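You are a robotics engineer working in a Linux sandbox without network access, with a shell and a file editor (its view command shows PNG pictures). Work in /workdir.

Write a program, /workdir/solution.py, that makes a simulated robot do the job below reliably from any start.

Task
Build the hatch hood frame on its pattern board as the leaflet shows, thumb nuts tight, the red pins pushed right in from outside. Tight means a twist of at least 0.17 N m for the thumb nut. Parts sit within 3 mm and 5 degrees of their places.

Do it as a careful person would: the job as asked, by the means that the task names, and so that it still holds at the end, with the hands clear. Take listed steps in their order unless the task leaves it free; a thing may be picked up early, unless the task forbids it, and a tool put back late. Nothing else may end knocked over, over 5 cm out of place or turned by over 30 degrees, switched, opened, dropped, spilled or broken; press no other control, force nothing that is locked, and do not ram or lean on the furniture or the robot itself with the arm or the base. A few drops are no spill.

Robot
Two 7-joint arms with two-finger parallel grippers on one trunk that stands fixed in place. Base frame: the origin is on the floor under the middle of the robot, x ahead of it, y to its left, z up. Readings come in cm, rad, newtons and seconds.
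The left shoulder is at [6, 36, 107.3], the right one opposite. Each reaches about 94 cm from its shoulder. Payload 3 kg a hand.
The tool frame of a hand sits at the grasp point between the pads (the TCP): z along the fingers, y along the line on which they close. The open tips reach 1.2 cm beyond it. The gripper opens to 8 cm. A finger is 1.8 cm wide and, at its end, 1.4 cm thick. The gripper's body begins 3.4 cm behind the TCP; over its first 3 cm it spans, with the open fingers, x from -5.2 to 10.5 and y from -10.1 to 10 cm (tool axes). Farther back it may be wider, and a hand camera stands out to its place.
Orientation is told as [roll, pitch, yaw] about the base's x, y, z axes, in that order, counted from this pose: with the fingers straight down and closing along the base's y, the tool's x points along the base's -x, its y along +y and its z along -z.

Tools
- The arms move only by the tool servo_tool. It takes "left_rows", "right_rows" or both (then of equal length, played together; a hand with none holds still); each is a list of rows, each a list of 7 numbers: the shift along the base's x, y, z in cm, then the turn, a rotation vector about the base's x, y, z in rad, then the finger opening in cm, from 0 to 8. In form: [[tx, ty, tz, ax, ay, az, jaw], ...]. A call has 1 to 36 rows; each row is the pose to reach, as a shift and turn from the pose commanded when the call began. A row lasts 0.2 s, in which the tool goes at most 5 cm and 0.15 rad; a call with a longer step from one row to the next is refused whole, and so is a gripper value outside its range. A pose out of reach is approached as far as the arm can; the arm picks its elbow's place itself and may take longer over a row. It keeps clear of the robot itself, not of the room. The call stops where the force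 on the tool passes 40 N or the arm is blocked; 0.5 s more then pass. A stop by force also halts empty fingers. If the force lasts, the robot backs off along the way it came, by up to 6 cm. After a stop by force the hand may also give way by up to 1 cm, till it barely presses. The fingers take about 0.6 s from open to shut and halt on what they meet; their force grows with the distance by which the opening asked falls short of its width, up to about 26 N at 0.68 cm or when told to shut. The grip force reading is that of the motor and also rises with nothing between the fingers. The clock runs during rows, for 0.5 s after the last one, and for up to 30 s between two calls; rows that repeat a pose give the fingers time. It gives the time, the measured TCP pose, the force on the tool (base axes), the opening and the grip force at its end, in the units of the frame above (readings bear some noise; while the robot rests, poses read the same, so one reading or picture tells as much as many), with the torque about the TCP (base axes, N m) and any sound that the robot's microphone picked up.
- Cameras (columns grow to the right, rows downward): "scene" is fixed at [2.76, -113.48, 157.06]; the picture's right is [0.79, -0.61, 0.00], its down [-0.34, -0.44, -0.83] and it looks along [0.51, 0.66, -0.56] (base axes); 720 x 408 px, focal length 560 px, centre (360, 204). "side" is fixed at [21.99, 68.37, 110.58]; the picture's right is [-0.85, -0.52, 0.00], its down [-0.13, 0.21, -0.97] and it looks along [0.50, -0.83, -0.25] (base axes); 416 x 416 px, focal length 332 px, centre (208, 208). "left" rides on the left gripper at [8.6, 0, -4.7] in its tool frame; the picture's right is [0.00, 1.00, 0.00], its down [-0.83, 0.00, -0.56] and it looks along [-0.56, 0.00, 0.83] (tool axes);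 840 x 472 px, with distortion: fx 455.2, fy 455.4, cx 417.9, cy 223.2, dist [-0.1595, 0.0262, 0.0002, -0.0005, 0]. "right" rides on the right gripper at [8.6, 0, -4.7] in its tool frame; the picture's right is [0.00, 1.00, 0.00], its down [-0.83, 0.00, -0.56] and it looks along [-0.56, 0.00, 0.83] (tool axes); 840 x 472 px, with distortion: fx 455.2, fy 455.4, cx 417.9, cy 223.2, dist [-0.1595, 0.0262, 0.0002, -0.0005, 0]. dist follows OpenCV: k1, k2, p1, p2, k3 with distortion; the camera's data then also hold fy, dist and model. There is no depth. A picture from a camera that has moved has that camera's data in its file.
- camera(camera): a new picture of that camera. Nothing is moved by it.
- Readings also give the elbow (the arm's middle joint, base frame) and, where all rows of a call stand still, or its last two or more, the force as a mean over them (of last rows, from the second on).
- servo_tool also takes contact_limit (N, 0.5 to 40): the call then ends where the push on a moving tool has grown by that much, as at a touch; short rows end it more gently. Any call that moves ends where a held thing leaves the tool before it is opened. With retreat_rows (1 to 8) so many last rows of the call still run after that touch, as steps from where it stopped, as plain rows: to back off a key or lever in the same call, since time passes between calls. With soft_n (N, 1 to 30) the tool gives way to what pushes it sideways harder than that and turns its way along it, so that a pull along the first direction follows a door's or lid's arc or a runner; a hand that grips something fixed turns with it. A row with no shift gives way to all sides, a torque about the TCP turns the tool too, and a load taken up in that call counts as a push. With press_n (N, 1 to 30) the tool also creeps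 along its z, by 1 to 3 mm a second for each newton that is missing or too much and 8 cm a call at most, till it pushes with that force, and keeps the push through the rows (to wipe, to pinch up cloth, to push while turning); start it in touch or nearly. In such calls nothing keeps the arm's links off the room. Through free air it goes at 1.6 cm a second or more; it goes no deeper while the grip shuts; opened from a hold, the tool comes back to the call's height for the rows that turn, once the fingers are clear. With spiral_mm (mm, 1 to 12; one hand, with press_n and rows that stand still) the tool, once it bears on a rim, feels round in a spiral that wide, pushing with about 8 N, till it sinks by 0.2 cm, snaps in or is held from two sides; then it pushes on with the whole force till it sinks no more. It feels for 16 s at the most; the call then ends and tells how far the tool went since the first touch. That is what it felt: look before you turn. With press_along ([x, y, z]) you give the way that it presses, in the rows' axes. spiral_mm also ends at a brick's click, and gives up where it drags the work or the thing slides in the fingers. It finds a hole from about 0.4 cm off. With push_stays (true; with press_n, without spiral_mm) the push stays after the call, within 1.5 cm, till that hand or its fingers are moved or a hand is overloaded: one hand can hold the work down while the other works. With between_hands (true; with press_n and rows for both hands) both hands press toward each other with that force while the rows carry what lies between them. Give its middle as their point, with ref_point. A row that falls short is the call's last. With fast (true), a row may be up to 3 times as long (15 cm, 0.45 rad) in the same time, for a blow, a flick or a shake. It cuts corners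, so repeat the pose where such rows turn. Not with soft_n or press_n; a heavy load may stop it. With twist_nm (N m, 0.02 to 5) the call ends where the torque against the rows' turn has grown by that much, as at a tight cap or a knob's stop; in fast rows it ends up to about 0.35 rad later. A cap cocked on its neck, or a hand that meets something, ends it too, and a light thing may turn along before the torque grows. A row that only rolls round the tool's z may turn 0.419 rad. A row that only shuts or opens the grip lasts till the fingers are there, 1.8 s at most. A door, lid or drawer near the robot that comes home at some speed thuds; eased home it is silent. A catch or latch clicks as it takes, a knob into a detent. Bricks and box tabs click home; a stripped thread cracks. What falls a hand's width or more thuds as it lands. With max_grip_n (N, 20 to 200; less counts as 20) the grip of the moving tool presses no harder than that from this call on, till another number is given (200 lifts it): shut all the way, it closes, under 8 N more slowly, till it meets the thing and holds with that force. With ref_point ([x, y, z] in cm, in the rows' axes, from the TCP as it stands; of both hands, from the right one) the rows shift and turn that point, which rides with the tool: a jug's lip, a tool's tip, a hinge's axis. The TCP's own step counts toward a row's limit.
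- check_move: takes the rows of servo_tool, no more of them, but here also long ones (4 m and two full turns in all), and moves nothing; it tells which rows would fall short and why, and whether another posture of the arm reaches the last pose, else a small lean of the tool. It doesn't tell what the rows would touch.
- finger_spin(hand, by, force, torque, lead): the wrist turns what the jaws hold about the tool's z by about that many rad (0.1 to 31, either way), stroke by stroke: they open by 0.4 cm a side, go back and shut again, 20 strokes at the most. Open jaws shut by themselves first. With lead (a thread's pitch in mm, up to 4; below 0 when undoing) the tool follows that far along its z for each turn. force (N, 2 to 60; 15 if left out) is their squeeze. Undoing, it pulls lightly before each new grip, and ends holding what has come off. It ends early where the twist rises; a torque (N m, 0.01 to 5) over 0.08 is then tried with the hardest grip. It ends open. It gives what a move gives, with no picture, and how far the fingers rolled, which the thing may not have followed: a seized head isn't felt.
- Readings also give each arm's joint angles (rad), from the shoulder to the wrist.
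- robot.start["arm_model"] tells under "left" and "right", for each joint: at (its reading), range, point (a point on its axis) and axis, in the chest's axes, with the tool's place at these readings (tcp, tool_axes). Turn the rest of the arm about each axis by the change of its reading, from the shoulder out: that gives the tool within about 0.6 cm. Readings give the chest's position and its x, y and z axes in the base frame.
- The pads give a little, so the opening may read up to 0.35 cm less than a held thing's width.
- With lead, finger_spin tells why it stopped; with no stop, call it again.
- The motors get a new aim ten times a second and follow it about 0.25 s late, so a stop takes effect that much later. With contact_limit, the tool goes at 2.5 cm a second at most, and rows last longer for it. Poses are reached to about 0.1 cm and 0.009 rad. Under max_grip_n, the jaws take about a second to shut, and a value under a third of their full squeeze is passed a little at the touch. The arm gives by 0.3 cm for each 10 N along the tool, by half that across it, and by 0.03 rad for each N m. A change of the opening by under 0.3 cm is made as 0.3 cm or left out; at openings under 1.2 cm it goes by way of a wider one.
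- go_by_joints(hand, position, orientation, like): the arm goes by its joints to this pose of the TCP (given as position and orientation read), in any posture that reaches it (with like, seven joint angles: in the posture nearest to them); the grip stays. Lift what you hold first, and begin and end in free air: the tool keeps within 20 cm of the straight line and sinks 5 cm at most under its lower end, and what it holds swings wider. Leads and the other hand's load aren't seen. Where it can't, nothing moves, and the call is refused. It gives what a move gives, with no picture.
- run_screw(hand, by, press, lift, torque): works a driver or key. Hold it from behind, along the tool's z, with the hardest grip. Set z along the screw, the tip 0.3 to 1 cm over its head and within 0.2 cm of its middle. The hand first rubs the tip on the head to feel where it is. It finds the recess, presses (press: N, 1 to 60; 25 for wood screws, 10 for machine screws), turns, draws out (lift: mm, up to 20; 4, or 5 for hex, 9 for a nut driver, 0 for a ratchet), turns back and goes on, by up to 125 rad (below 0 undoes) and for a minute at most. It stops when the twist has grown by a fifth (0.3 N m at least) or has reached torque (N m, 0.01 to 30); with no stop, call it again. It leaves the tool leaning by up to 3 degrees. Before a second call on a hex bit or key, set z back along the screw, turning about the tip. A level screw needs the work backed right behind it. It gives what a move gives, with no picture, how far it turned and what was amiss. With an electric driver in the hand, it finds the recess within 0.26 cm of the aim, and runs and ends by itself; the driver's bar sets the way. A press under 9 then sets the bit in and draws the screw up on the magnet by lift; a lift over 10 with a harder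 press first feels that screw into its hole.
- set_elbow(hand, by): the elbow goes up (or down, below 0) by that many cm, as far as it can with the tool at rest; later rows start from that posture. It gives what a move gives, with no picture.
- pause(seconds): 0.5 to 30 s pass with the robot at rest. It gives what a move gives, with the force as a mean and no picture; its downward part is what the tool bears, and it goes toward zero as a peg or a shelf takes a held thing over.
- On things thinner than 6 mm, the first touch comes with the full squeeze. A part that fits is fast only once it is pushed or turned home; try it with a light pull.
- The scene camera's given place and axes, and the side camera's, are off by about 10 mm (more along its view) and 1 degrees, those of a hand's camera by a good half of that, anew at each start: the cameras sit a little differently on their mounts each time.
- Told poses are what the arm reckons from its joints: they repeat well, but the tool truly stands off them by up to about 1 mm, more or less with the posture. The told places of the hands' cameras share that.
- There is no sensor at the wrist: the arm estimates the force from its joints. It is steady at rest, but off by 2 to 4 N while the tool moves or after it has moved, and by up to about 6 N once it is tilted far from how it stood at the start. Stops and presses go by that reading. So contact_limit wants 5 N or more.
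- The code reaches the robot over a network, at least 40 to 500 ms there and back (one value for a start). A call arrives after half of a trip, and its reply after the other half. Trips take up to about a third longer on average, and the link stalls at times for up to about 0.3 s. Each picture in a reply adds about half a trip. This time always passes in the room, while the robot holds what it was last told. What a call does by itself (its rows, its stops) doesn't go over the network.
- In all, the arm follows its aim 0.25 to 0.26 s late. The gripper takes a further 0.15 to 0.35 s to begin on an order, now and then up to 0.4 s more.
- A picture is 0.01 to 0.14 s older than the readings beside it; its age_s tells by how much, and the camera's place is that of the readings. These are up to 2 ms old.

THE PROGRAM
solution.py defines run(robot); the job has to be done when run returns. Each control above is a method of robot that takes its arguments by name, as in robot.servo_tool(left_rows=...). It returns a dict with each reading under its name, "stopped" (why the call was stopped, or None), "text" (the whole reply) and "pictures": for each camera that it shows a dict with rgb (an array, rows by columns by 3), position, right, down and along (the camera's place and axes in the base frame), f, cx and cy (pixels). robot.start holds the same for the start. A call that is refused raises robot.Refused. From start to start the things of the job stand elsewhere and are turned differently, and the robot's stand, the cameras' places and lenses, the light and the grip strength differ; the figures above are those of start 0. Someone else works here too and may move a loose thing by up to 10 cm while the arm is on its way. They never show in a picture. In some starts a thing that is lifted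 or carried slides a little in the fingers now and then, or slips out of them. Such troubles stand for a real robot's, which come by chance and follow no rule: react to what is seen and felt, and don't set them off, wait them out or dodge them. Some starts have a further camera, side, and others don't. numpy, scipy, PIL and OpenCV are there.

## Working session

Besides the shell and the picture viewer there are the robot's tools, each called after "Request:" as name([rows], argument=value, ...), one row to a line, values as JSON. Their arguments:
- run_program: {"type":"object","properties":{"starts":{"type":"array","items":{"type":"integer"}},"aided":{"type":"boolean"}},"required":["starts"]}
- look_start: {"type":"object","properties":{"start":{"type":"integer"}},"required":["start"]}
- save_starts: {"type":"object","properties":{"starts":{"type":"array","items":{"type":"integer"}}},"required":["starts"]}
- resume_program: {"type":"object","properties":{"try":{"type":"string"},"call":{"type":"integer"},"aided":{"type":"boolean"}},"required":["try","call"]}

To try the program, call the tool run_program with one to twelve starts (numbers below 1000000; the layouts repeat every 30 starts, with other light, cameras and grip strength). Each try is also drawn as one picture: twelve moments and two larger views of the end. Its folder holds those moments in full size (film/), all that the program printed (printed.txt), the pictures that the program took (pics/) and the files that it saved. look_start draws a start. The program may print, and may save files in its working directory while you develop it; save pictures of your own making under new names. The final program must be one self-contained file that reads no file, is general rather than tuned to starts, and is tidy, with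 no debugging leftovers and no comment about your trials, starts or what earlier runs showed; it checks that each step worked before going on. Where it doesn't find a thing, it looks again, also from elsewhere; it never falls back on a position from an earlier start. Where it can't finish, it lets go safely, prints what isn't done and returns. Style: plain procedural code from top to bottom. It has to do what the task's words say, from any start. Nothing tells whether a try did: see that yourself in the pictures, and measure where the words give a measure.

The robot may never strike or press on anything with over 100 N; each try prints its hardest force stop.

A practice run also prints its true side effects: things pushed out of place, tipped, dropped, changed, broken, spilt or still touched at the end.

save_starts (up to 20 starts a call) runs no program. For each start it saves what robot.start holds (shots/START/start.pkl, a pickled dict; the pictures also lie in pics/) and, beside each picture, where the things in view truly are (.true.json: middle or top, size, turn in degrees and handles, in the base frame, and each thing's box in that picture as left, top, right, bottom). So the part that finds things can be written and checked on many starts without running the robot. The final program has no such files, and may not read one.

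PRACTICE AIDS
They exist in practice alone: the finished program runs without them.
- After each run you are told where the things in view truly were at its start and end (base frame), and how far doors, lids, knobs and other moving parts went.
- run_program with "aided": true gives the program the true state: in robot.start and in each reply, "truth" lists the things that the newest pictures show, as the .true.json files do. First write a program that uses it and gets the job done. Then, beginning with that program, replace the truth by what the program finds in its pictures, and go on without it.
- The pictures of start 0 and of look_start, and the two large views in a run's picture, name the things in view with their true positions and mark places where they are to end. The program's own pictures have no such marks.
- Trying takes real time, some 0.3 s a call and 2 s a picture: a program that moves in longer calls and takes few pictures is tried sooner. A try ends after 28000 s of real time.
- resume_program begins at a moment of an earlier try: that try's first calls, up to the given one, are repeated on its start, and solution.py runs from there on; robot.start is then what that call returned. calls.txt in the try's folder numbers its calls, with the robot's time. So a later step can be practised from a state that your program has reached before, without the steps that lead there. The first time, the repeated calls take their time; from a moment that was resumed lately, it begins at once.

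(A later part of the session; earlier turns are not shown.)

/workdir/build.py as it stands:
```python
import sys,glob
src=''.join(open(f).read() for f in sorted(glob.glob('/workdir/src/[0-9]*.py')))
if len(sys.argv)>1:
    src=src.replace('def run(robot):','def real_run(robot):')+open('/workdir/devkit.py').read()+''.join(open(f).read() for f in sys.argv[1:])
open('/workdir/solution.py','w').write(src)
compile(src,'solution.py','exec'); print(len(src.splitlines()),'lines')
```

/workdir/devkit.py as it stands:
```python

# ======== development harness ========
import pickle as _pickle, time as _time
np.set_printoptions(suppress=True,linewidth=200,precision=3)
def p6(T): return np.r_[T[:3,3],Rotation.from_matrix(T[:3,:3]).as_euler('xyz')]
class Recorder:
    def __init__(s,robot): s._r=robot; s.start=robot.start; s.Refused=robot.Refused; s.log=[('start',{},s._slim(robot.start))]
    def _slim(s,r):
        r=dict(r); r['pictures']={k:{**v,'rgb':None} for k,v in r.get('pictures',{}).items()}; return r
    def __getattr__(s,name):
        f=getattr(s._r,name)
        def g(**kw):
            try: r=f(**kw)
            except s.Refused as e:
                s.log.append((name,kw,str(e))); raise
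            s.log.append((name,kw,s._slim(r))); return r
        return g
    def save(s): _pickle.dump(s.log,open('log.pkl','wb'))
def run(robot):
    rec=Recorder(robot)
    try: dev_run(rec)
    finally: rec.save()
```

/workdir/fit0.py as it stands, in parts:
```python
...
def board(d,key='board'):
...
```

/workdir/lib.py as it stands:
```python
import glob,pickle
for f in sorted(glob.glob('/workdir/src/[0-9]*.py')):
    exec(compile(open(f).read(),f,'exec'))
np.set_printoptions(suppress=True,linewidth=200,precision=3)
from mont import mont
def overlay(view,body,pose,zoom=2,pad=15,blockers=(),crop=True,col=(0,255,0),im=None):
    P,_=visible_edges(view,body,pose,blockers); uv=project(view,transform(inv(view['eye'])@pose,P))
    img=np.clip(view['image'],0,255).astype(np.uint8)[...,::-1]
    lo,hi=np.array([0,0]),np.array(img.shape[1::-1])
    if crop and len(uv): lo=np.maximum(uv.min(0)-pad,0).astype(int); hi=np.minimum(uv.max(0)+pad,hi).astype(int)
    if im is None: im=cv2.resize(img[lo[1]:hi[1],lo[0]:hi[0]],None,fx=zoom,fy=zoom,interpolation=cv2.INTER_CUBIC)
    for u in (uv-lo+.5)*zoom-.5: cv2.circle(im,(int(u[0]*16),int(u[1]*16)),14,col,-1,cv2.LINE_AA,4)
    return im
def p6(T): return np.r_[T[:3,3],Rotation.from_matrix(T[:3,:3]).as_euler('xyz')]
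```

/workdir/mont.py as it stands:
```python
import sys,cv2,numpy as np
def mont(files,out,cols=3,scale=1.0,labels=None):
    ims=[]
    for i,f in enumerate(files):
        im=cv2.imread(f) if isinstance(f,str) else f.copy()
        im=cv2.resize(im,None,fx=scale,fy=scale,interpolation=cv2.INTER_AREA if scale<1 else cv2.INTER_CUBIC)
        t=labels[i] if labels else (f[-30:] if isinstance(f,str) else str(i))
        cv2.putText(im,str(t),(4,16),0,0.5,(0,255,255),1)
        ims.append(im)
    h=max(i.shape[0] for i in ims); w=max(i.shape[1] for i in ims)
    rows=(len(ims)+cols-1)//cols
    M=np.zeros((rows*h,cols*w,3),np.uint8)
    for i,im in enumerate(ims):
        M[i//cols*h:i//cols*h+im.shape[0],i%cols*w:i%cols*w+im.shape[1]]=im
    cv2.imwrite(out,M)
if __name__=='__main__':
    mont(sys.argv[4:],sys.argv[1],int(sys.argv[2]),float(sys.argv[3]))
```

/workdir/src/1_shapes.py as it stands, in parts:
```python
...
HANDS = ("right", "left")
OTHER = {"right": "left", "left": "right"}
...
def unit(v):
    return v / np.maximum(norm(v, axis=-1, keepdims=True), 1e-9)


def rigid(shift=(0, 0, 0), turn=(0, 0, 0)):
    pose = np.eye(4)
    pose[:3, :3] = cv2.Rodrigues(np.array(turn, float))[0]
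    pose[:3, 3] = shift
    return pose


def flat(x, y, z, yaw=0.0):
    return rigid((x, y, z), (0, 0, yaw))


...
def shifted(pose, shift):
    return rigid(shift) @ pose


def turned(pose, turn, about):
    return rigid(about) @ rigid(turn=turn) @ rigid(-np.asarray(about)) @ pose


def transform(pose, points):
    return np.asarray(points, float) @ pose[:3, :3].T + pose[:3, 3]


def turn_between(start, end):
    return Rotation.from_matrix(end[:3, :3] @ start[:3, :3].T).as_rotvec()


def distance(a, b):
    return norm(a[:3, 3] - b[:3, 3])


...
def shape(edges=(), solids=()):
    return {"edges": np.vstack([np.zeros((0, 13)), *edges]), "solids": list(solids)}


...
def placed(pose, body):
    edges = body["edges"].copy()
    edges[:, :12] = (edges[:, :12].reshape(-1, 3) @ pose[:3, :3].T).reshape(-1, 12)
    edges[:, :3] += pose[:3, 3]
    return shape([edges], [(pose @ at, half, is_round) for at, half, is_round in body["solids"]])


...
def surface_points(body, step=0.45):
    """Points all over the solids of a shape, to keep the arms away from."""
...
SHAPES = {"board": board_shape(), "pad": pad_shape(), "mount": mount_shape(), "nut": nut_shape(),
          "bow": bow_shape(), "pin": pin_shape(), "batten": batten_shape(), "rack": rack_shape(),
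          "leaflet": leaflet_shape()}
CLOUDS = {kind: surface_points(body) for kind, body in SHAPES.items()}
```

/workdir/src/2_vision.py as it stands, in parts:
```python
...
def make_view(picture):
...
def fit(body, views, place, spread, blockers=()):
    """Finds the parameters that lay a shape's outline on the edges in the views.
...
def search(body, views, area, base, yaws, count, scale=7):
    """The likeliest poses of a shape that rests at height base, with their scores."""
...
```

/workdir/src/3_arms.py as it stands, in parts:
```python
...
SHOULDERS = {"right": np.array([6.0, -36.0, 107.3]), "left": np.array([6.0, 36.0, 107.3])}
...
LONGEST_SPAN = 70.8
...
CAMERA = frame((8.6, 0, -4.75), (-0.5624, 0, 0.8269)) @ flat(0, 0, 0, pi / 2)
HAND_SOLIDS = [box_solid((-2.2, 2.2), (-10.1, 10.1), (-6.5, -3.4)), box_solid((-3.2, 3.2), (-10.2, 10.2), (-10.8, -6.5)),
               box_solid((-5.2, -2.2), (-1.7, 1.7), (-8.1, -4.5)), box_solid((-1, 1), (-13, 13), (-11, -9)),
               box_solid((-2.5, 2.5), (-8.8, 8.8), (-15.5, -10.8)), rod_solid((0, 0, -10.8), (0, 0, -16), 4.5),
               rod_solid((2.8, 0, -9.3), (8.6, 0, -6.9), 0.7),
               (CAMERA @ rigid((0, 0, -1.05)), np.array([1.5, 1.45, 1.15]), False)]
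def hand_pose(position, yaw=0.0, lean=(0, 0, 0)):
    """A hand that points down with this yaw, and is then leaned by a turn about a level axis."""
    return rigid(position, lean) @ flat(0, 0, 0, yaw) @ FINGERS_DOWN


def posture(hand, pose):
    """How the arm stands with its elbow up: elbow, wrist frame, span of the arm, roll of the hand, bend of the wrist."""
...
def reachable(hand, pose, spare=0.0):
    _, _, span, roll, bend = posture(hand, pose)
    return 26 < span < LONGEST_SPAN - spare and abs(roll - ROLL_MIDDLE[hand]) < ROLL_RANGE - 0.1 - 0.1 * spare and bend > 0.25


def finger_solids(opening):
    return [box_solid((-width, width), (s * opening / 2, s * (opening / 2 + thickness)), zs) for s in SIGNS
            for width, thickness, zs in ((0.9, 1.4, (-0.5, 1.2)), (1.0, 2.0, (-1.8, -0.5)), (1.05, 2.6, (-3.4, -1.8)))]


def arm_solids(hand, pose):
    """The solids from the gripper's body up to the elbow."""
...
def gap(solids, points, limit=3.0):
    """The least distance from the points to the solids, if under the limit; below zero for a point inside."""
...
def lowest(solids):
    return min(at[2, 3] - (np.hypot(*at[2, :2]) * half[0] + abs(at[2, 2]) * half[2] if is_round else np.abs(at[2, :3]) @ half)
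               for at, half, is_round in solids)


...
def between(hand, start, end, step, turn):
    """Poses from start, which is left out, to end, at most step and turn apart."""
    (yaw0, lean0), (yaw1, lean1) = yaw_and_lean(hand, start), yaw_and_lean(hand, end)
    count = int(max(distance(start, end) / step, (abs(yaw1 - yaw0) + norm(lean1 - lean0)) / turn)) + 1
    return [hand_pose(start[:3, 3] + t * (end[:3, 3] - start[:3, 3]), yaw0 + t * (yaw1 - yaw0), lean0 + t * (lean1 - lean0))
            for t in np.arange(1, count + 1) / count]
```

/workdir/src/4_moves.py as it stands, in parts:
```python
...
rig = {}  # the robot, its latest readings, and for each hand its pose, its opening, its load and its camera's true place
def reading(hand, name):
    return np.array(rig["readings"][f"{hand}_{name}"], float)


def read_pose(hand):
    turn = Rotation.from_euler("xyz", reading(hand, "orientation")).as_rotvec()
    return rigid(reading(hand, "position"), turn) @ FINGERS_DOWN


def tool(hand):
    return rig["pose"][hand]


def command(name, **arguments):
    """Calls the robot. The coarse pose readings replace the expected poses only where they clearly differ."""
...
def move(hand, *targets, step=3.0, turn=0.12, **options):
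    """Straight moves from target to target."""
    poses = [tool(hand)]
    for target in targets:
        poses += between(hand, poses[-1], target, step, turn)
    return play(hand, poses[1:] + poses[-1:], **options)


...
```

View /workdir/tmp/m.png

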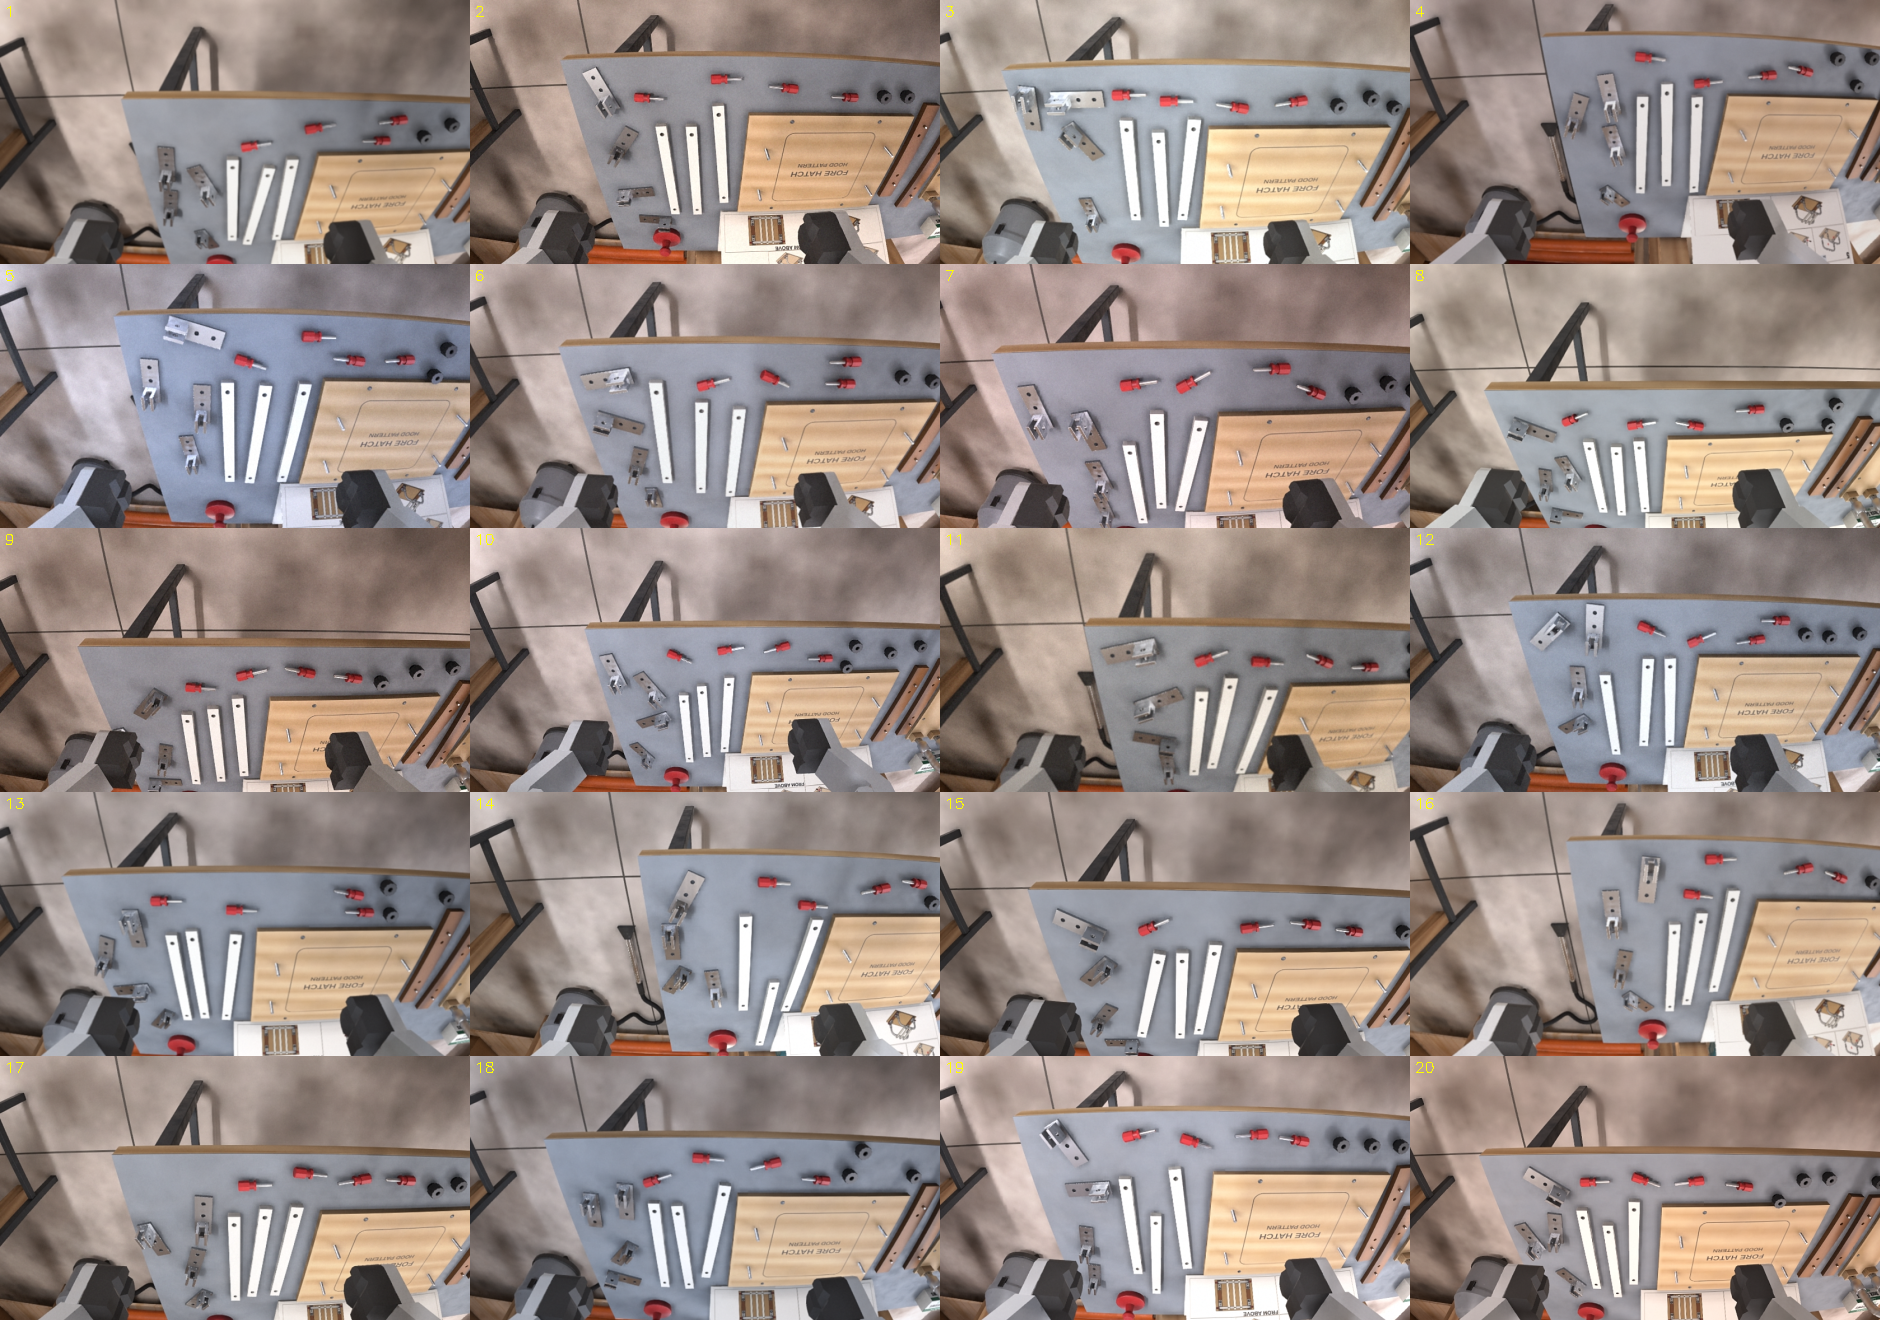

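```bash
cd /workdir && cat >> src/4_moves.py <<'EOF'


# ---------------------------------------------------------------- keeping clear

things = []  # what stands on the bench: kind, pose, and whether it has been built in
bench = {}  # the height of the top, and the board


class Trouble(Exception):
    """A step did not work."""


def robot_solids(hand, pose, opening):
    return [(pose @ at, half, is_round) for at, half, is_round in finger_solids(opening)] + arm_solids(hand, pose)


def obstacles(hand, *left_out):
    """Points on all things but the ones left out, and on the other arm."""
    other = OTHER[hand]
    arm = surface_points(shape(solids=robot_solids(other, tool(other), rig["opening"][other])), 2.0)
    return np.vstack([arm] + [transform(thing["pose"], CLOUDS[thing["kind"]]) for thing in things
                              if not any(thing is one for one in left_out)])


def room(hand, pose, opening, points, load=()):
    """The room that is left round the arm, beyond a margin that grows from the fingers to the elbow."""
    solids = robot_solids(hand, pose, opening)
    groups = [(solids[:6], 0.05), (solids[6:-4], 0.35), (solids[-4:], 1.0)]
    if load:
        groups.append(([(pose @ at, half, is_round) for at, half, is_round in load], 0.0))
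    return min(min(gap(group, points), lowest(group) - bench["top"]) - margin for group, margin in groups)


def within_reach(hand, pose):
    """The pose, drawn toward the shoulder as far as the arm needs."""
    inward = unit((SHOULDERS[hand] - pose[:3, 3]) * (1, 1, 0))
    return shifted(pose, inward * 1.2 * max(0.0, posture(hand, pose)[2] - LONGEST_SPAN + 0.5))


def route(hand, start, goal, opening, points, load=()):
    """The corners of the lowest free way from start to goal, or None."""
    def ends(pose):
        return room(hand, pose, opening, points, load) - 0.1

    def free(corners):
        for a, b in zip(corners, corners[1:]):
            for pose in between(hand, a, b, 1.5, 0.12):
                wanted = min(1.0, start_room + 0.15 * distance(pose, start), goal_room + 0.15 * distance(pose, goal))
                if not reachable(hand, pose, -0.6) or room(hand, pose, opening, points, load) < wanted:
                    return False
        return True

    start_room, goal_room = ends(start), ends(goal)
    if free([start, goal]):
        return [goal]
    for out_start, out_goal in ((0, 0), (8, 0), (0, 8), (8, 8)):
        first, last = (shifted(pose, out * unit(-pose[:3, 2] * (1, 1, 0) + 0.02 * unit(SHOULDERS[hand] - pose[:3, 3])))
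                       for pose, out in ((start, out_start), (goal, out_goal)))
        for lift in (0, 2, 4.5, 7.5, 11, 15, 19, 24):
            height = max(start[2, 3], goal[2, 3]) + lift
            tops = [within_reach(hand, shifted(pose, (height - pose[2, 3]) * Z)) for pose in (first, last)]
            if height < bench["top"] + 42 and free([start, first, *tops, last, goal]):
                return [first, *tops, last, goal]
    return None


def raise_elbow(hand):
    """The clearances are reckoned with the elbow up, so it is put back there once it has drifted."""
    if norm(reading(hand, "elbow") - posture(hand, tool(hand))[0]) > 5:
        command("set_elbow", hand=hand, by=30)


def travel(hand, goal):
    """Takes the hand, with what it holds, to the goal by a free way."""
    held = rig["held"][hand]
    load = placed(held["in_hand"], SHAPES[held["kind"]])["solids"] if held else ()
    corners = route(hand, tool(hand), goal, rig["opening"][hand], obstacles(hand, held), load)
    if corners is None:
        raise Trouble(f"there is no free way for the {hand} hand")
    stopped = move(hand, *corners, step=2.0 if held else 3.5)
    raise_elbow(hand)
    if stopped or distance(tool(hand), goal) > 0.4 or norm(turn_between(tool(hand), goal)) > 0.03:
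        raise Trouble(f"the {hand} hand did not get through ({stopped})")


def park(hand):
    travel(hand, hand_pose((42, 1.15 * SHOULDERS[hand][1], bench["top"] + 33)))
EOF
cat > src/5_looking.py <<'EOF'


# ---------------------------------------------------------------- looking

def view_from(hand, picture):
    view = make_view(picture)
    view["hand"], view["eye"] = hand, view["told"] @ rig["camera_error"][hand]
    view["arms"] = [solid for h in HANDS for solid in robot_solids(h, tool(h), float(reading(h, "finger_gap")))]
    del view["arms"][HANDS.index(hand) * len(view["arms"]) // 2 + 6 + len(HAND_SOLIDS) - 1]
    return view


def look(hand):
    """A new view. The camera's told place is finer than the pose readings, so it also gives the hand's pose."""
    view = view_from(hand, command("camera", camera=hand)["pictures"][hand])
    offsets = rig["camera_offsets"][hand]
    offset = inv(read_pose(hand) @ CAMERA) @ view["told"]
    offsets.append(np.r_[offset[:3, 3], turn_between(np.eye(4), offset)])
    mean = np.mean(offsets[:12], axis=0)
    view["tool"] = view["told"] @ inv(CAMERA @ rigid(mean[:3], mean[3:]))
    rig["pose"][hand] = between(hand, tool(hand), view["tool"], 1e9, 1e9)[0] if False else halfway(tool(hand), view["tool"])
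    return view


def halfway(a, b):
    return shifted(turned(a, turn_between(a, b) / 2, a[:3, 3]), (b[:3, 3] - a[:3, 3]) / 2)


def viewpoint(target, reach, yaw=0.0, lean=(0, 0, 0)):
    """The pose in which a hand's camera has the target in the middle of its picture, from that far."""
    pose = hand_pose((0, 0, 0), yaw, lean)
    return shifted(pose, np.asarray(target) - transform(pose @ CAMERA, reach * Z))


def calibrate(views, guess):
    """Finds the board, and how each hand's camera truly sits, from views of the board."""
    for spread in ([0.5, 0.5, 0.5, 0.02], [0.15, 0.15, 0.15, 0.005]):
        def split(x):
            errors = {hand: rig["camera_error"][hand] @ rigid(x[4 + 6 * k:7 + 6 * k], x[7 + 6 * k:10 + 6 * k])
                      for k, hand in enumerate(HANDS)}
            return guess @ flat(*x[:4]), errors

        def place(x):
            pose, errors = split(x)
            return [view["eye"] @ inv(view["told"] @ errors[view["hand"]]) @ pose for view in views]

        camera_spread = 2 * ([spread[0]] * 3 + [spread[3] / 2] * 3)
        values, quality, _ = fit(SHAPES["board"], views, place, spread + camera_spread)
        guess, rig["camera_error"] = split(values)
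        for view in views:
            view["eye"] = view["told"] @ rig["camera_error"][view["hand"]]
    return guess, quality
EOF
sed -i 's/between(hand, tool(hand), view\["tool"\], 1e9, 1e9)\[0\] if False else //' src/5_looking.py
cat > exp/common.py <<'EOF'
def dev_begin(robot):
    rig.update(robot=robot,readings=dict(robot.start),opening={h:8.0 for h in HANDS},held={h:None for h in HANDS},
               camera_error={h:np.eye(4) for h in HANDS},camera_offsets={h:[] for h in HANDS})
    rig['pose']={h:read_pose(h) for h in HANDS}
    bench['top']=74.0
EOF
cat > exp/e3.py <<'EOF'
def dev_run(robot):
    dev_begin(robot); t0=_time.time()
    V=[]
    def shot(h,T):
        if not reachable(h,T): print('unreachable',h,p6(T),posture(h,T)[2:]); return
        s=move(h,T,step=3.5); raise_elbow(h); v=look(h); V.append(v); print(h,p6(T),s,round(_time.time()-t0,1),rig['readings']['time_s'])
    move('left',shifted(tool('left'),(108-tool('left')[2,3])*Z),hand_pose((42,41,107)))
    move('right',shifted(tool('right'),(108-tool('right')[2,3])*Z))
    shot('right',viewpoint((75,-14,75),38,0,(0,0.3,0)))
    found=search(SHAPES['board'],V,((60,95),(-40,15)),75.2,np.arange(-0.3,0.31,0.02),1,scale=3)
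    print(p6(found[0][0]),found[0][1],_time.time()-t0)
    B=found[0][0]; c=B[:3,3]
    for h,s in (('right',1),('left',-1)):
        for off,d,yaw,lean in [((-3,0,0),27,0,(0,-0.15,0)),((-4,0,0),25,1.4*s,(0,0,0)),((-4,-4,0),25,2.6*s,(0,-0.15,0)),((-4,0,0),25,-1.2*s,(0.2*-s,0,0)),((-6,-2*s,0),20,0,(0,0.35,0))]:
            shot(h,viewpoint(c+off,d,yaw,lean))
        if h=='right':
            for t in [(-16,-18),(-14,-38),(6,-36),(6,-24)]:
                shot(h,viewpoint(c+(*t,-1),25,0,(0,0.3 if t[0]<0 else 0.1,0)))
            move(h,hand_pose((42,-41,107)))
        else:
            move(h,shifted(tool(h),(102-tool(h)[2,3])*Z))
            for t,yaw,lean in [((-14,18),0,0.3),((2,20),0,0.2),((-4,38),0,0.1),((-2,36),-1.2,0.0)]:
                shot(h,viewpoint(c+(*t,-1),33 if t[1]<30 else 39,yaw,(0,lean,0)))
    print(calibrate(V[:6]+V[10:15],B),rig['camera_error'],_time.time()-t0)
    _pickle.dump([{**v,'image':None,'gradients':None} for v in V],open('views.pkl','wb'))
EOF
python3 - <<'EOF'
import sys; sys.path.insert(0,'/workdir')
from lib import *
import time
for s in (0,1,5,11):
    st=pickle.load(open(f'/workdir/shots/{s}/start.pkl','rb'))
    V=[make_view(st['pictures'][h]) for h in HANDS]
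    t=time.time(); f=search(SHAPES['board'],V,((60,95),(-40,15)),75.2,np.arange(-0.3,0.31,0.02),2,scale=3); print([(p6(a),b) for a,b in f],time.time()-t)
EOF
```

```text
[(array([ 75.333, -15.667,  75.2  ,   0.   ,   0.   ,   0.   ]), 0.526488631243867), (array([75.333, -8.333, 75.2  ,  0.   ,  0.   ,  0.   ]), 0.36949894854411985)] 0.12921786308288574
[(array([ 76.333, -11.333,  75.2  ,   0.   ,   0.   ,   0.   ]), 0.40464764286354543), (array([ 72.333, -11.333,  75.2  ,   0.   ,   0.   ,   0.   ]), 0.3275206561249811)] 0.10529685020446777
[(array([ 75. , -11. ,  75.2,   0. ,   0. ,   0. ]), 0.35370072074558423), (array([ 76.   , -10.667,  75.2  ,   0.   ,   0.   ,  -0.02 ]), 0.3102671673908326)] 0.10382652282714844
[(array([ 76.   , -10.333,  75.2  ,   0.   ,   0.   ,   0.   ]), 0.44860707158627716), (array([76.   , -2.667, 75.2  ,  0.   ,  0.   ,  0.02 ]), 0.32695066295384206)] 0.1052095890045166
```

```bash
cd /workdir && python3 build.py exp/common.py exp/e3.py
```

```text
832 lines
```

Request:
run_program(starts=[0,2,11,14], aided=true)

```text
start 0: the program ran to its end; ended at 66 s after 35 calls; force stops 0; side effects: none; picture: runs/007_start0/film.png
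truly, at the start (base frame, cm): teak pad middle [69.3, 5.0, 75.0], turned -88.0 degrees; teak pad middle [78.8, 11.1, 75.0], turned -88.0 degrees; deck mount middle [67.9, -53.5, 75.6], turned -71.0 degrees; quick pin middle [58.7, -18.3, 74.7], turned -167.0 degrees; deck mount middle [71.6, -59.9, 75.6], turned 94.0 degrees; quick pin middle [56.6, -27.7, 74.7], turned 175.0 degrees; deck mount middle [91.3, -58.2, 75.6], turned -77.0 degrees; quick pin middle [57.3, -34.6, 74.7], turned -150.0 degrees; deck mount middle [57.7, -55.2, 75.6], turned 150.0 degrees; quick pin middle [57.2, -44.8, 74.7], turned -167.0 degrees; hood bow middle [74.0, 27.1, 83.6], turned 0.0 degrees; hood bow middle [74.0, 19.9, 83.6], turned 0.0 degrees; roof batten middle [75.5, -36.5, 74.5], turned -93.0 degrees; roof batten middle [74.6, -41.3, 74.5], turned -88.0 degrees; roof batten middle [74.2, -47.2, 74.5], turned -93.0 degrees; thumb nut middle [56.2, 12.9, 75.0], turned -107.0 degrees
truly, at the end (base frame, cm): teak pad middle [69.3, 5.0, 75.0], turned -88.0 degrees; teak pad middle [78.8, 11.1, 75.0], turned -88.0 degrees; deck mount middle [67.9, -53.5, 75.6], turned -71.0 degrees; quick pin middle [58.7, -18.3, 74.7], turned -167.0 degrees; deck mount middle [71.6, -59.9, 75.6], turned 94.0 degrees; quick pin middle [56.6, -27.7, 74.7], turned 175.0 degrees; deck mount middle [91.3, -58.2, 75.6], turned -77.0 degrees; quick pin middle [57.3, -34.6, 74.7], turned -150.0 degrees; deck mount middle [57.7, -55.2, 75.6], turned 150.0 degrees; quick pin middle [57.2, -44.8, 74.7], turned -167.0 degrees; hood bow middle [74.0, 27.1, 83.6], turned 0.0 degrees; hood bow middle [74.0, 19.9, 83.6], turned 0.0 degrees; roof batten middle [75.5, -36.5, 74.5], turned -93.0 degrees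; roof batten middle [74.6, -41.3, 74.5], turned -88.0 degrees; roof batten middle [74.2, -47.2, 74.5], turned -93.0 degrees; thumb nut middle [56.2, 12.9, 75.0], turned -107.0 degrees
right [ 70.682 -14.    104.254   3.142  -0.3     3.142] None 5.1 8.4
[ 76.  -16.   75.2   0.    0.    0. ] 0.4975779436636662 5.24898886680603
right [ 63.863 -16.     91.594   3.142   0.15    3.142] None 7.3 10.9
right [ 71.072 -21.38   91.122  -3.142   0.     -1.742] None 10.8 14.9
right [ 74.246 -22.814  91.642  -3.064  -0.128  -0.547] None 15.0 20.0
right [70.022 -7.85  89.794 -3.068  0.186  1.948] None 21.6 28.3
right [ 71.555 -18.     87.181   3.142  -0.35    3.142] None 25.0 32.5
right [ 59.489 -34.     91.024   3.142  -0.3     3.142] None 28.1 35.3
right [ 61.489 -54.     91.024   3.142  -0.3     3.142] None 30.6 38.1
right [ 78.157 -52.     90.587   3.142  -0.1     3.142] None 33.3 40.8
right [ 78.157 -40.     90.587   3.142  -0.1     3.142] None 35.9 43.2
left [ 63.863 -16.     91.594   3.142   0.15    3.142] None 43.1 52.0
unreachable left [ 71.072 -10.62   91.122   3.142   0.      1.742] (np.float64(71.39196780348328), np.float64(-0.7783293001480279), np.float64(1.309609771137333))
unreachable left [ 74.246 -17.186  91.642   3.064  -0.128   0.547] (np.float64(75.46111314161283), np.float64(-1.896772098096176), np.float64(1.293721135318197))
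unreachable left [ 70.022 -24.15   89.794   3.068   0.186  -1.948] (np.float64(82.10002930199823), np.float64(1.9999424662501895), np.float64(1.550757021639376))
unreachable left [ 71.555 -14.     87.181   3.142  -0.35    3.142] (np.float64(79.78170096529843), np.float64(0.5920393857213623), np.float64(1.6722348420029962))
left [59.146  2.    98.673  3.142 -0.3    3.142] None 47.7 56.4
left [72.717  4.    98.266  3.142 -0.2    3.142] None 50.2 58.6
left [ 61.479  22.    102.892   3.142  -0.1     3.142] None 53.2 61.4
left [ 69.169  32.427 101.698   3.142   0.      1.942] None 56.2 65.0
(array([[  1.   ,  -0.002,   0.   ,  75.893],
       [  0.002,   1.   ,   0.   , -15.988],
       [  0.   ,   0.   ,   1.   ,  75.148],
       [  0.   ,   0.   ,   0.   ,   1.   ]]), 0.7368782455919562) {'right': array([[ 1.   , -0.006, -0.004,  0.05 ],
       [ 0.006,  1.   ,  0.001,  0.168],
       [ 0.004, -0.001,  1.   ,  0.63 ],
       [ 0.   ,  0.   ,  0.   ,  1.   ]]), 'left': array([[ 1.   ,  0.01 , -0.001,  0.02 ],
       [-0.01 ,  1.   , -0.004,  0.754],
       [ 0.001,  0.004,  1.   , -0.132],
       [ 0.   ,  0.   ,  0.   ,  1.   ]])} 57.06964898109436

start 2: the program ran to its end; ended at 76 s after 37 calls; force stops 0; side effects: none; picture: runs/007_start2/film.png
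truly, at the start (base frame, cm): teak pad middle [72.9, 9.6, 75.0], turned -90.0 degrees; teak pad middle [78.1, 18.4, 75.0], turned -93.0 degrees; deck mount middle [57.7, -53.6, 75.6], turned -70.0 degrees; quick pin middle [58.7, -11.1, 74.7], turned 178.0 degrees; deck mount middle [93.7, -48.3, 75.6], turned -3.0 degrees; quick pin middle [57.0, -22.7, 74.7], turned 173.0 degrees; deck mount middle [69.2, -51.8, 75.6], turned -125.0 degrees; quick pin middle [55.6, -32.3, 74.7], turned -179.0 degrees; deck mount middle [83.6, -51.5, 75.6], turned -172.0 degrees; quick pin middle [59.1, -45.2, 74.7], turned 174.0 degrees; hood bow middle [74.0, 32.1, 83.6], turned 0.0 degrees; hood bow middle [74.0, 24.9, 83.6], turned 0.0 degrees; roof batten middle [73.2, -32.4, 74.5], turned -85.0 degrees; roof batten middle [77.5, -37.9, 74.5], turned -88.0 degrees; roof batten middle [77.5, -43.3, 74.5], turned -88.0 degrees; thumb nut middle [60.3, 18.8, 75.0], turned 28.0 degrees
truly, at the end (base frame, cm): teak pad middle [72.9, 9.6, 75.0], turned -90.0 degrees; teak pad middle [78.1, 18.4, 75.0], turned -93.0 degrees; deck mount middle [57.7, -53.6, 75.6], turned -70.0 degrees; quick pin middle [58.7, -11.1, 74.7], turned 178.0 degrees; deck mount middle [93.7, -48.3, 75.6], turned -3.0 degrees; quick pin middle [57.0, -22.7, 74.7], turned 173.0 degrees; deck mount middle [69.2, -51.8, 75.6], turned -125.0 degrees; quick pin middle [55.6, -32.3, 74.7], turned -179.0 degrees; deck mount middle [83.6, -51.5, 75.6], turned -172.0 degrees; quick pin middle [59.1, -45.2, 74.7], turned 174.0 degrees; hood bow middle [74.0, 32.1, 83.6], turned 0.0 degrees; hood bow middle [74.0, 24.9, 83.6], turned 0.0 degrees; roof batten middle [73.2, -32.4, 74.5], turned -85.0 degrees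; roof batten middle [77.5, -37.9, 74.5], turned -88.0 degrees; roof batten middle [77.5, -43.3, 74.5], turned -88.0 degrees; thumb nut middle [60.3, 18.8, 75.0], turned 28.0 degrees
right [ 70.682 -14.    104.254   3.142  -0.3     3.142] None 5.2 8.2
[ 75.667 -11.333  75.2     0.      0.      0.   ] 0.5245262551422857 5.290882349014282
right [ 63.53  -11.333  91.594   3.142   0.15    3.142] None 7.5 11.1
right [ 70.739 -16.713  91.122  -3.142   0.     -1.742] None 11.2 15.4
right [ 73.913 -18.148  91.642  -3.064  -0.128  -0.547] None 16.1 21.1
right [69.688 -3.183 89.794 -3.068  0.186  1.948] None 22.2 29.6
right [ 71.221 -13.333  87.181   3.142  -0.35    3.142] None 25.5 34.1
right [ 59.156 -29.333  91.024   3.142  -0.3     3.142] None 28.5 36.9
right [ 61.156 -49.333  91.024   3.142  -0.3     3.142] None 31.1 40.0
right [ 77.824 -47.333  90.587   3.142  -0.1     3.142] None 33.9 42.7
right [ 77.824 -35.333  90.587   3.142  -0.1     3.142] None 36.7 45.2
left [ 63.53  -11.333  91.594   3.142   0.15    3.142] None 44.3 54.5
left [70.739 -5.953 91.122  3.142  0.     1.742] None 48.7 58.8
unreachable left [ 73.913 -12.519  91.642   3.064  -0.128   0.547] (np.float64(72.3296269688609), np.float64(-1.939895999767228), np.float64(1.2914479563879195))
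unreachable left [ 69.688 -19.484  89.794   3.068   0.186  -1.948] (np.float64(78.60852552906495), np.float64(1.9653908136344374), np.float64(1.5474318113168366))
unreachable left [71.221 -9.333 87.181  3.142 -0.35   3.142] (np.float64(76.96258170389245), np.float64(0.5506877923356069), np.float64(1.681887100481789))
left [58.813  6.667 98.673  3.142 -0.3    3.142] None 53.9 65.3
left [72.384  8.667 98.266  3.142 -0.2    3.142] None 56.3 67.8
left [ 61.146  26.667 102.892   3.142  -0.1     3.142] None 59.6 71.0
left [ 68.835  37.094 101.698   3.142   0.      1.942] None 62.3 74.8
(array([[  1.   ,  -0.001,   0.   ,  75.84 ],
       [  0.001,   1.   ,   0.   , -11.068],
       [  0.   ,   0.   ,   1.   ,  75.166],
       [  0.   ,   0.   ,   0.   ,   1.   ]]), 0.7684698867948564) {'right': array([[ 1.   , -0.001,  0.001,  0.321],
       [ 0.001,  1.   , -0.004,  0.067],
       [-0.001,  0.004,  1.   ,  0.476],
       [ 0.   ,  0.   ,  0.   ,  1.   ]]), 'left': array([[ 1.   ,  0.007, -0.002,  0.733],
       [-0.007,  1.   ,  0.001, -0.062],
       [ 0.002, -0.001,  1.   ,  1.88 ],
       [ 0.   ,  0.   ,  0.   ,  1.   ]])} 63.25103259086609

start 11: the program ran to its end; ended at 68 s after 38 calls; force stops 0; side effects: none; picture: runs/007_start11/film.png
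truly, at the start (base frame, cm): teak pad middle [67.3, 10.1, 75.0], turned -84.0 degrees; teak pad middle [73.0, 18.4, 75.0], turned -94.0 degrees; deck mount middle [66.0, -49.9, 75.6], turned -155.0 degrees; quick pin middle [58.7, -15.8, 74.7], turned 179.0 degrees; deck mount middle [56.0, -53.7, 75.6], turned 14.0 degrees; quick pin middle [57.1, -25.0, 74.7], turned 158.0 degrees; deck mount middle [85.1, -48.6, 75.6], turned -85.0 degrees; quick pin middle [57.6, -33.1, 74.7], turned 174.0 degrees; deck mount middle [76.6, -51.1, 75.6], turned -14.0 degrees; quick pin middle [56.6, -41.8, 74.7], turned -156.0 degrees; hood bow middle [74.0, 32.1, 83.6], turned 0.0 degrees; hood bow middle [74.0, 24.9, 83.6], turned 0.0 degrees; roof batten middle [75.8, -31.8, 74.5], turned -92.0 degrees; roof batten middle [73.2, -38.7, 74.5], turned -91.0 degrees; roof batten middle [76.0, -42.8, 74.5], turned -90.0 degrees; thumb nut middle [55.9, 21.2, 75.0], turned 72.0 degrees
truly, at the end (base frame, cm): teak pad middle [67.3, 10.1, 75.0], turned -84.0 degrees; teak pad middle [73.0, 18.4, 75.0], turned -94.0 degrees; deck mount middle [66.0, -49.9, 75.6], turned -155.0 degrees; quick pin middle [58.7, -15.8, 74.7], turned 179.0 degrees; deck mount middle [56.0, -53.7, 75.6], turned 14.0 degrees; quick pin middle [57.1, -25.0, 74.7], turned 158.0 degrees; deck mount middle [85.1, -48.6, 75.6], turned -85.0 degrees; quick pin middle [57.6, -33.1, 74.7], turned 174.0 degrees; deck mount middle [76.6, -51.1, 75.6], turned -14.0 degrees; quick pin middle [56.6, -41.8, 74.7], turned -156.0 degrees; hood bow middle [74.0, 32.1, 83.6], turned 0.0 degrees; hood bow middle [74.0, 24.9, 83.6], turned 0.0 degrees; roof batten middle [75.8, -31.8, 74.5], turned -92.0 degrees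; roof batten middle [73.2, -38.7, 74.5], turned -91.0 degrees; roof batten middle [76.0, -42.8, 74.5], turned -90.0 degrees; thumb nut middle [55.9, 21.2, 75.0], turned 72.0 degrees
right [ 70.682 -14.    104.254   3.142  -0.3     3.142] None 5.9 9.6
[ 76.  -11.   75.2   0.    0.    0. ] 0.4994875037151834 6.056938171386719
right [ 63.863 -11.     91.594   3.142   0.15    3.142] None 8.7 12.1
right [ 71.072 -16.38   91.122  -3.142   0.     -1.742] None 12.9 16.9
right [ 74.246 -17.814  91.642  -3.064  -0.128  -0.547] None 17.1 21.6
right [70.022 -2.85  89.794 -3.068  0.186  1.948] None 22.9 29.5
right [ 71.555 -13.     87.181   3.142  -0.35    3.142] None 26.2 33.5
right [ 59.489 -29.     91.024   3.142  -0.3     3.142] None 28.9 35.9
right [ 61.489 -49.     91.024   3.142  -0.3     3.142] None 31.5 38.2
right [ 78.157 -47.     90.587   3.142  -0.1     3.142] None 34.1 40.4
right [ 78.157 -35.     90.587   3.142  -0.1     3.142] None 37.6 42.5
left [ 63.863 -11.     91.594   3.142   0.15    3.142] None 44.8 50.9
left [71.072 -5.62  91.122  3.142  0.     1.742] None 49.2 54.6
unreachable left [ 74.246 -12.186  91.642   3.064  -0.128   0.547] (np.float64(72.39827390559095), np.float64(-1.945756760723691), np.float64(1.2908097799646008))
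unreachable left [ 70.022 -19.15   89.794   3.068   0.186  -1.948] (np.float64(78.62415784624561), np.float64(1.9601153740943236), np.float64(1.5465600250525615))
unreachable left [71.555 -9.    87.181  3.142 -0.35   3.142] (np.float64(77.07188670760345), np.float64(0.5454758312446161), np.float64(1.6829177770150776))
left [59.146  7.    98.673  3.142 -0.3    3.142] None 54.1 60.4
left [72.717  9.    98.266  3.142 -0.2    3.142] None 56.5 62.3
left [ 61.479  27.    102.892   3.142  -0.1     3.142] None 59.3 64.8
left [ 69.169  37.427 101.698   3.142   0.      1.942] None 63.1 68.2
(array([[  1.   ,  -0.001,   0.   ,  75.834],
       [  0.001,   1.   ,   0.   , -11.037],
       [  0.   ,   0.   ,   1.   ,  75.197],
       [  0.   ,   0.   ,   0.   ,   1.   ]]), 0.7076324045144021) {'right': array([[ 1.   ,  0.003,  0.   , -0.119],
       [-0.003,  1.   ,  0.004, -0.195],
       [-0.   , -0.004,  1.   , -0.79 ],
       [ 0.   ,  0.   ,  0.   ,  1.   ]]), 'left': array([[ 1.   , -0.005, -0.01 , -0.463],
       [ 0.005,  1.   ,  0.008, -0.639],
       [ 0.01 , -0.008,  1.   ,  0.06 ],
       [ 0.   ,  0.   ,  0.   ,  1.   ]])} 63.96363067626953

start 14: the program ran to its end; ended at 65 s after 38 calls; force stops 0; side effects: none; picture: runs/007_start14/film.png
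truly, at the start (base frame, cm): teak pad middle [74.9, 10.5, 75.0], turned -89.0 degrees; teak pad middle [86.0, 18.9, 75.0], turned 85.0 degrees; deck mount middle [68.3, -56.2, 75.6], turned 90.0 degrees; quick pin middle [55.6, -15.0, 74.7], turned 172.0 degrees; deck mount middle [58.6, -53.2, 75.6], turned -117.0 degrees; quick pin middle [57.2, -22.1, 74.7], turned -168.0 degrees; deck mount middle [79.6, -48.4, 75.6], turned -81.0 degrees; quick pin middle [60.3, -32.2, 74.7], turned 175.0 degrees; deck mount middle [78.5, -56.1, 75.6], turned 59.0 degrees; quick pin middle [56.2, -39.4, 74.7], turned 177.0 degrees; hood bow middle [74.0, 32.1, 83.6], turned 0.0 degrees; hood bow middle [74.0, 24.9, 83.6], turned 0.0 degrees; roof batten middle [75.7, -31.5, 74.5], turned -93.0 degrees; roof batten middle [91.2, -36.1, 74.5], turned -90.0 degrees; roof batten middle [75.0, -42.6, 74.5], turned -86.0 degrees; thumb nut middle [62.9, 19.2, 75.0], turned -99.0 degrees
truly, at the end (base frame, cm): teak pad middle [74.9, 10.5, 75.0], turned -89.0 degrees; teak pad middle [86.0, 18.9, 75.0], turned 85.0 degrees; deck mount middle [68.3, -56.2, 75.6], turned 90.0 degrees; quick pin middle [55.6, -15.0, 74.7], turned 172.0 degrees; deck mount middle [58.6, -53.2, 75.6], turned -117.0 degrees; quick pin middle [57.2, -22.1, 74.7], turned -168.0 degrees; deck mount middle [79.6, -48.4, 75.6], turned -81.0 degrees; quick pin middle [60.3, -32.2, 74.7], turned 175.0 degrees; deck mount middle [78.5, -56.1, 75.6], turned 59.0 degrees; quick pin middle [56.2, -39.4, 74.7], turned 177.0 degrees; hood bow middle [74.0, 32.1, 83.6], turned 0.0 degrees; hood bow middle [74.0, 24.9, 83.6], turned 0.0 degrees; roof batten middle [75.7, -31.5, 74.5], turned -93.0 degrees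; roof batten middle [91.2, -36.1, 74.5], turned -90.0 degrees; roof batten middle [75.0, -42.6, 74.5], turned -86.0 degrees; thumb nut middle [62.9, 19.2, 75.0], turned -99.0 degrees
right [ 70.682 -14.    104.254   3.142  -0.3     3.142] None 5.2 8.6
[ 76.  -10.   75.2   0.    0.    0. ] 0.5719904139421988 5.316779613494873
right [ 63.863 -10.     91.594   3.142   0.15    3.142] None 7.6 10.7
right [ 71.072 -15.38   91.122  -3.142   0.     -1.742] None 12.0 15.4
right [ 74.246 -16.814  91.642  -3.064  -0.128  -0.547] None 16.3 19.9
right [70.022 -1.85  89.794 -3.068  0.186  1.948] None 22.1 27.7
right [ 71.555 -12.     87.181   3.142  -0.35    3.142] None 25.4 31.5
right [ 59.489 -28.     91.024   3.142  -0.3     3.142] None 28.6 33.9
right [ 61.489 -48.     91.024   3.142  -0.3     3.142] None 31.2 36.3
right [ 78.157 -46.     90.587   3.142  -0.1     3.142] None 33.4 38.3
right [ 78.157 -34.     90.587   3.142  -0.1     3.142] None 36.2 40.1
left [ 63.863 -10.     91.594   3.142   0.15    3.142] None 42.8 48.4
left [71.072 -4.62  91.122  3.142  0.     1.742] None 46.9 52.0
unreachable left [ 74.246 -11.186  91.642   3.064  -0.128   0.547] (np.float64(71.80986425873836), np.float64(-1.9513037047520476), np.float64(1.235602108879561))
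unreachable left [ 70.022 -18.15   89.794   3.068   0.186  -1.948] (np.float64(77.94684443076005), np.float64(1.9517728301731578), np.float64(1.5456330666596132))
unreachable left [71.555 -8.    87.181  3.142 -0.35   3.142] (np.float64(76.55475146259944), np.float64(0.5357869426007024), np.float64(1.6850453015974682))
left [59.146  8.    98.673  3.142 -0.3    3.142] None 52.5 57.6
left [72.717 10.    98.266  3.142 -0.2    3.142] None 54.9 59.5
left [ 61.479  28.    102.892   3.142  -0.1     3.142] None 57.4 61.9
left [ 69.169  38.427 101.698   3.142   0.      1.942] None 60.3 65.0
(array([[  1.   ,  -0.   ,   0.   ,  75.845],
       [  0.   ,   1.   ,   0.   , -10.867],
       [  0.   ,   0.   ,   1.   ,  75.307],
       [  0.   ,   0.   ,   0.   ,   1.   ]]), 0.7488659793182019) {'right': array([[ 1.   , -0.004, -0.018, -0.219],
       [ 0.005,  1.   ,  0.006, -0.092],
       [ 0.018, -0.006,  1.   ,  0.157],
       [ 0.   ,  0.   ,  0.   ,  1.   ]]), 'left': array([[ 1.   ,  0.01 , -0.005,  0.024],
       [-0.01 ,  1.   ,  0.008, -0.038],
       [ 0.005, -0.008,  1.   ,  0.228],
       [ 0.   ,  0.   ,  0.   ,  1.   ]])} 61.26969337463379
```

```bash
cd /workdir; ls runs; cut -c1-200 runs/*_start2/printed.txt
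```

```text
003_start0
004_start0
005_start0
006_start0
007_start0
007_start11
007_start14
007_start2
right [ 70.682 -14.    104.254   3.142  -0.3     3.142] None 5.2 8.2
[ 75.667 -11.333  75.2     0.      0.      0.   ] 0.5245262551422857 5.290882349014282
right [ 63.53  -11.333  91.594   3.142   0.15    3.142] None 7.5 11.1
right [ 70.739 -16.713  91.122  -3.142   0.     -1.742] None 11.2 15.4
right [ 73.913 -18.148  91.642  -3.064  -0.128  -0.547] None 16.1 21.1
right [69.688 -3.183 89.794 -3.068  0.186  1.948] None 22.2 29.6
right [ 71.221 -13.333  87.181   3.142  -0.35    3.142] None 25.5 34.1
right [ 59.156 -29.333  91.024   3.142  -0.3     3.142] None 28.5 36.9
right [ 61.156 -49.333  91.024   3.142  -0.3     3.142] None 31.1 40.0
right [ 77.824 -47.333  90.587   3.142  -0.1     3.142] None 33.9 42.7
right [ 77.824 -35.333  90.587   3.142  -0.1     3.142] None 36.7 45.2
left [ 63.53  -11.333  91.594   3.142   0.15    3.142] None 44.3 54.5
left [70.739 -5.953 91.122  3.142  0.     1.742] None 48.7 58.8
unreachable left [ 73.913 -12.519  91.642   3.064  -0.128   0.547] (np.float64(72.3296269688609), np.float64(-1.939895999767228), np.float64(1.2914479563879195))
unreachable left [ 69.688 -19.484  89.794   3.068   0.186  -1.948] (np.float64(78.60852552906495), np.float64(1.9653908136344374), np.float64(1.5474318113168366))
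unreachable left [71.221 -9.333 87.181  3.142 -0.35   3.142] (np.float64(76.96258170389245), np.float64(0.5506877923356069), np.float64(1.681887100481789))
left [58.813  6.667 98.673  3.142 -0.3    3.142] None 53.9 65.3
left [72.384  8.667 98.266  3.142 -0.2    3.142] None 56.3 67.8
left [ 61.146  26.667 102.892   3.142  -0.1     3.142] None 59.6 71.0
left [ 68.835  37.094 101.698   3.142   0.      1.942] None 62.3 74.8
(array([[  1.   ,  -0.001,   0.   ,  75.84 ],
       [  0.001,   1.   ,   0.   , -11.068],
       [  0.   ,   0.   ,   1.   ,  75.166],
       [  0.   ,   0.   ,   0.   ,   1.   ]]), 0.7684698867948564) {'right': array([[ 1.   , -0.001,  0.001,  0.321],
       [ 0.001,  1.   , -0.004,  0.067],
       [-0.001,  0.004,  1.   ,  0.476],
       [ 0.   ,  0.   ,  0.   ,  1.   ]]), 'left': array([[ 1.   ,  0.007, -0.002,  0.733],
       [-0.007,  1.   ,  0.001, -0.062],
       [ 0.002, -0.001,  1.   ,  1.88 ],
       [ 0.   ,  0.   ,  0.   ,  1.   ]])} 63.25103259086609
```

```bash
cd /workdir && cat >> lib.py <<'EOF'
def load_views(run):
    from PIL import Image
    V=pickle.load(open(f'/workdir/runs/{run}/views.pkl','rb'))
    files=[f for f in sorted(glob.glob(f'/workdir/runs/{run}/pics/*.png')) if not f.split('/')[-1].startswith('000_')]
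    for v,f in zip(V,files):
        v['image']=cv2.GaussianBlur(np.array(Image.open(f).convert('RGB')).astype(np.float32),(0,0),0.7)
        v['gradients']=[cv2.Scharr(v['image'],-1,dx,1-dx,scale=1/32) for dx in (1,0)]
    return V
EOF
python3 - <<'EOF'
from lib import *
V=load_views('007_start11')
mont([np.clip(v['image'],0,255).astype(np.uint8)[...,::-1] for v in V],'tmp/m.png',4,0.56)
EOF
```

```text
(no output)
```

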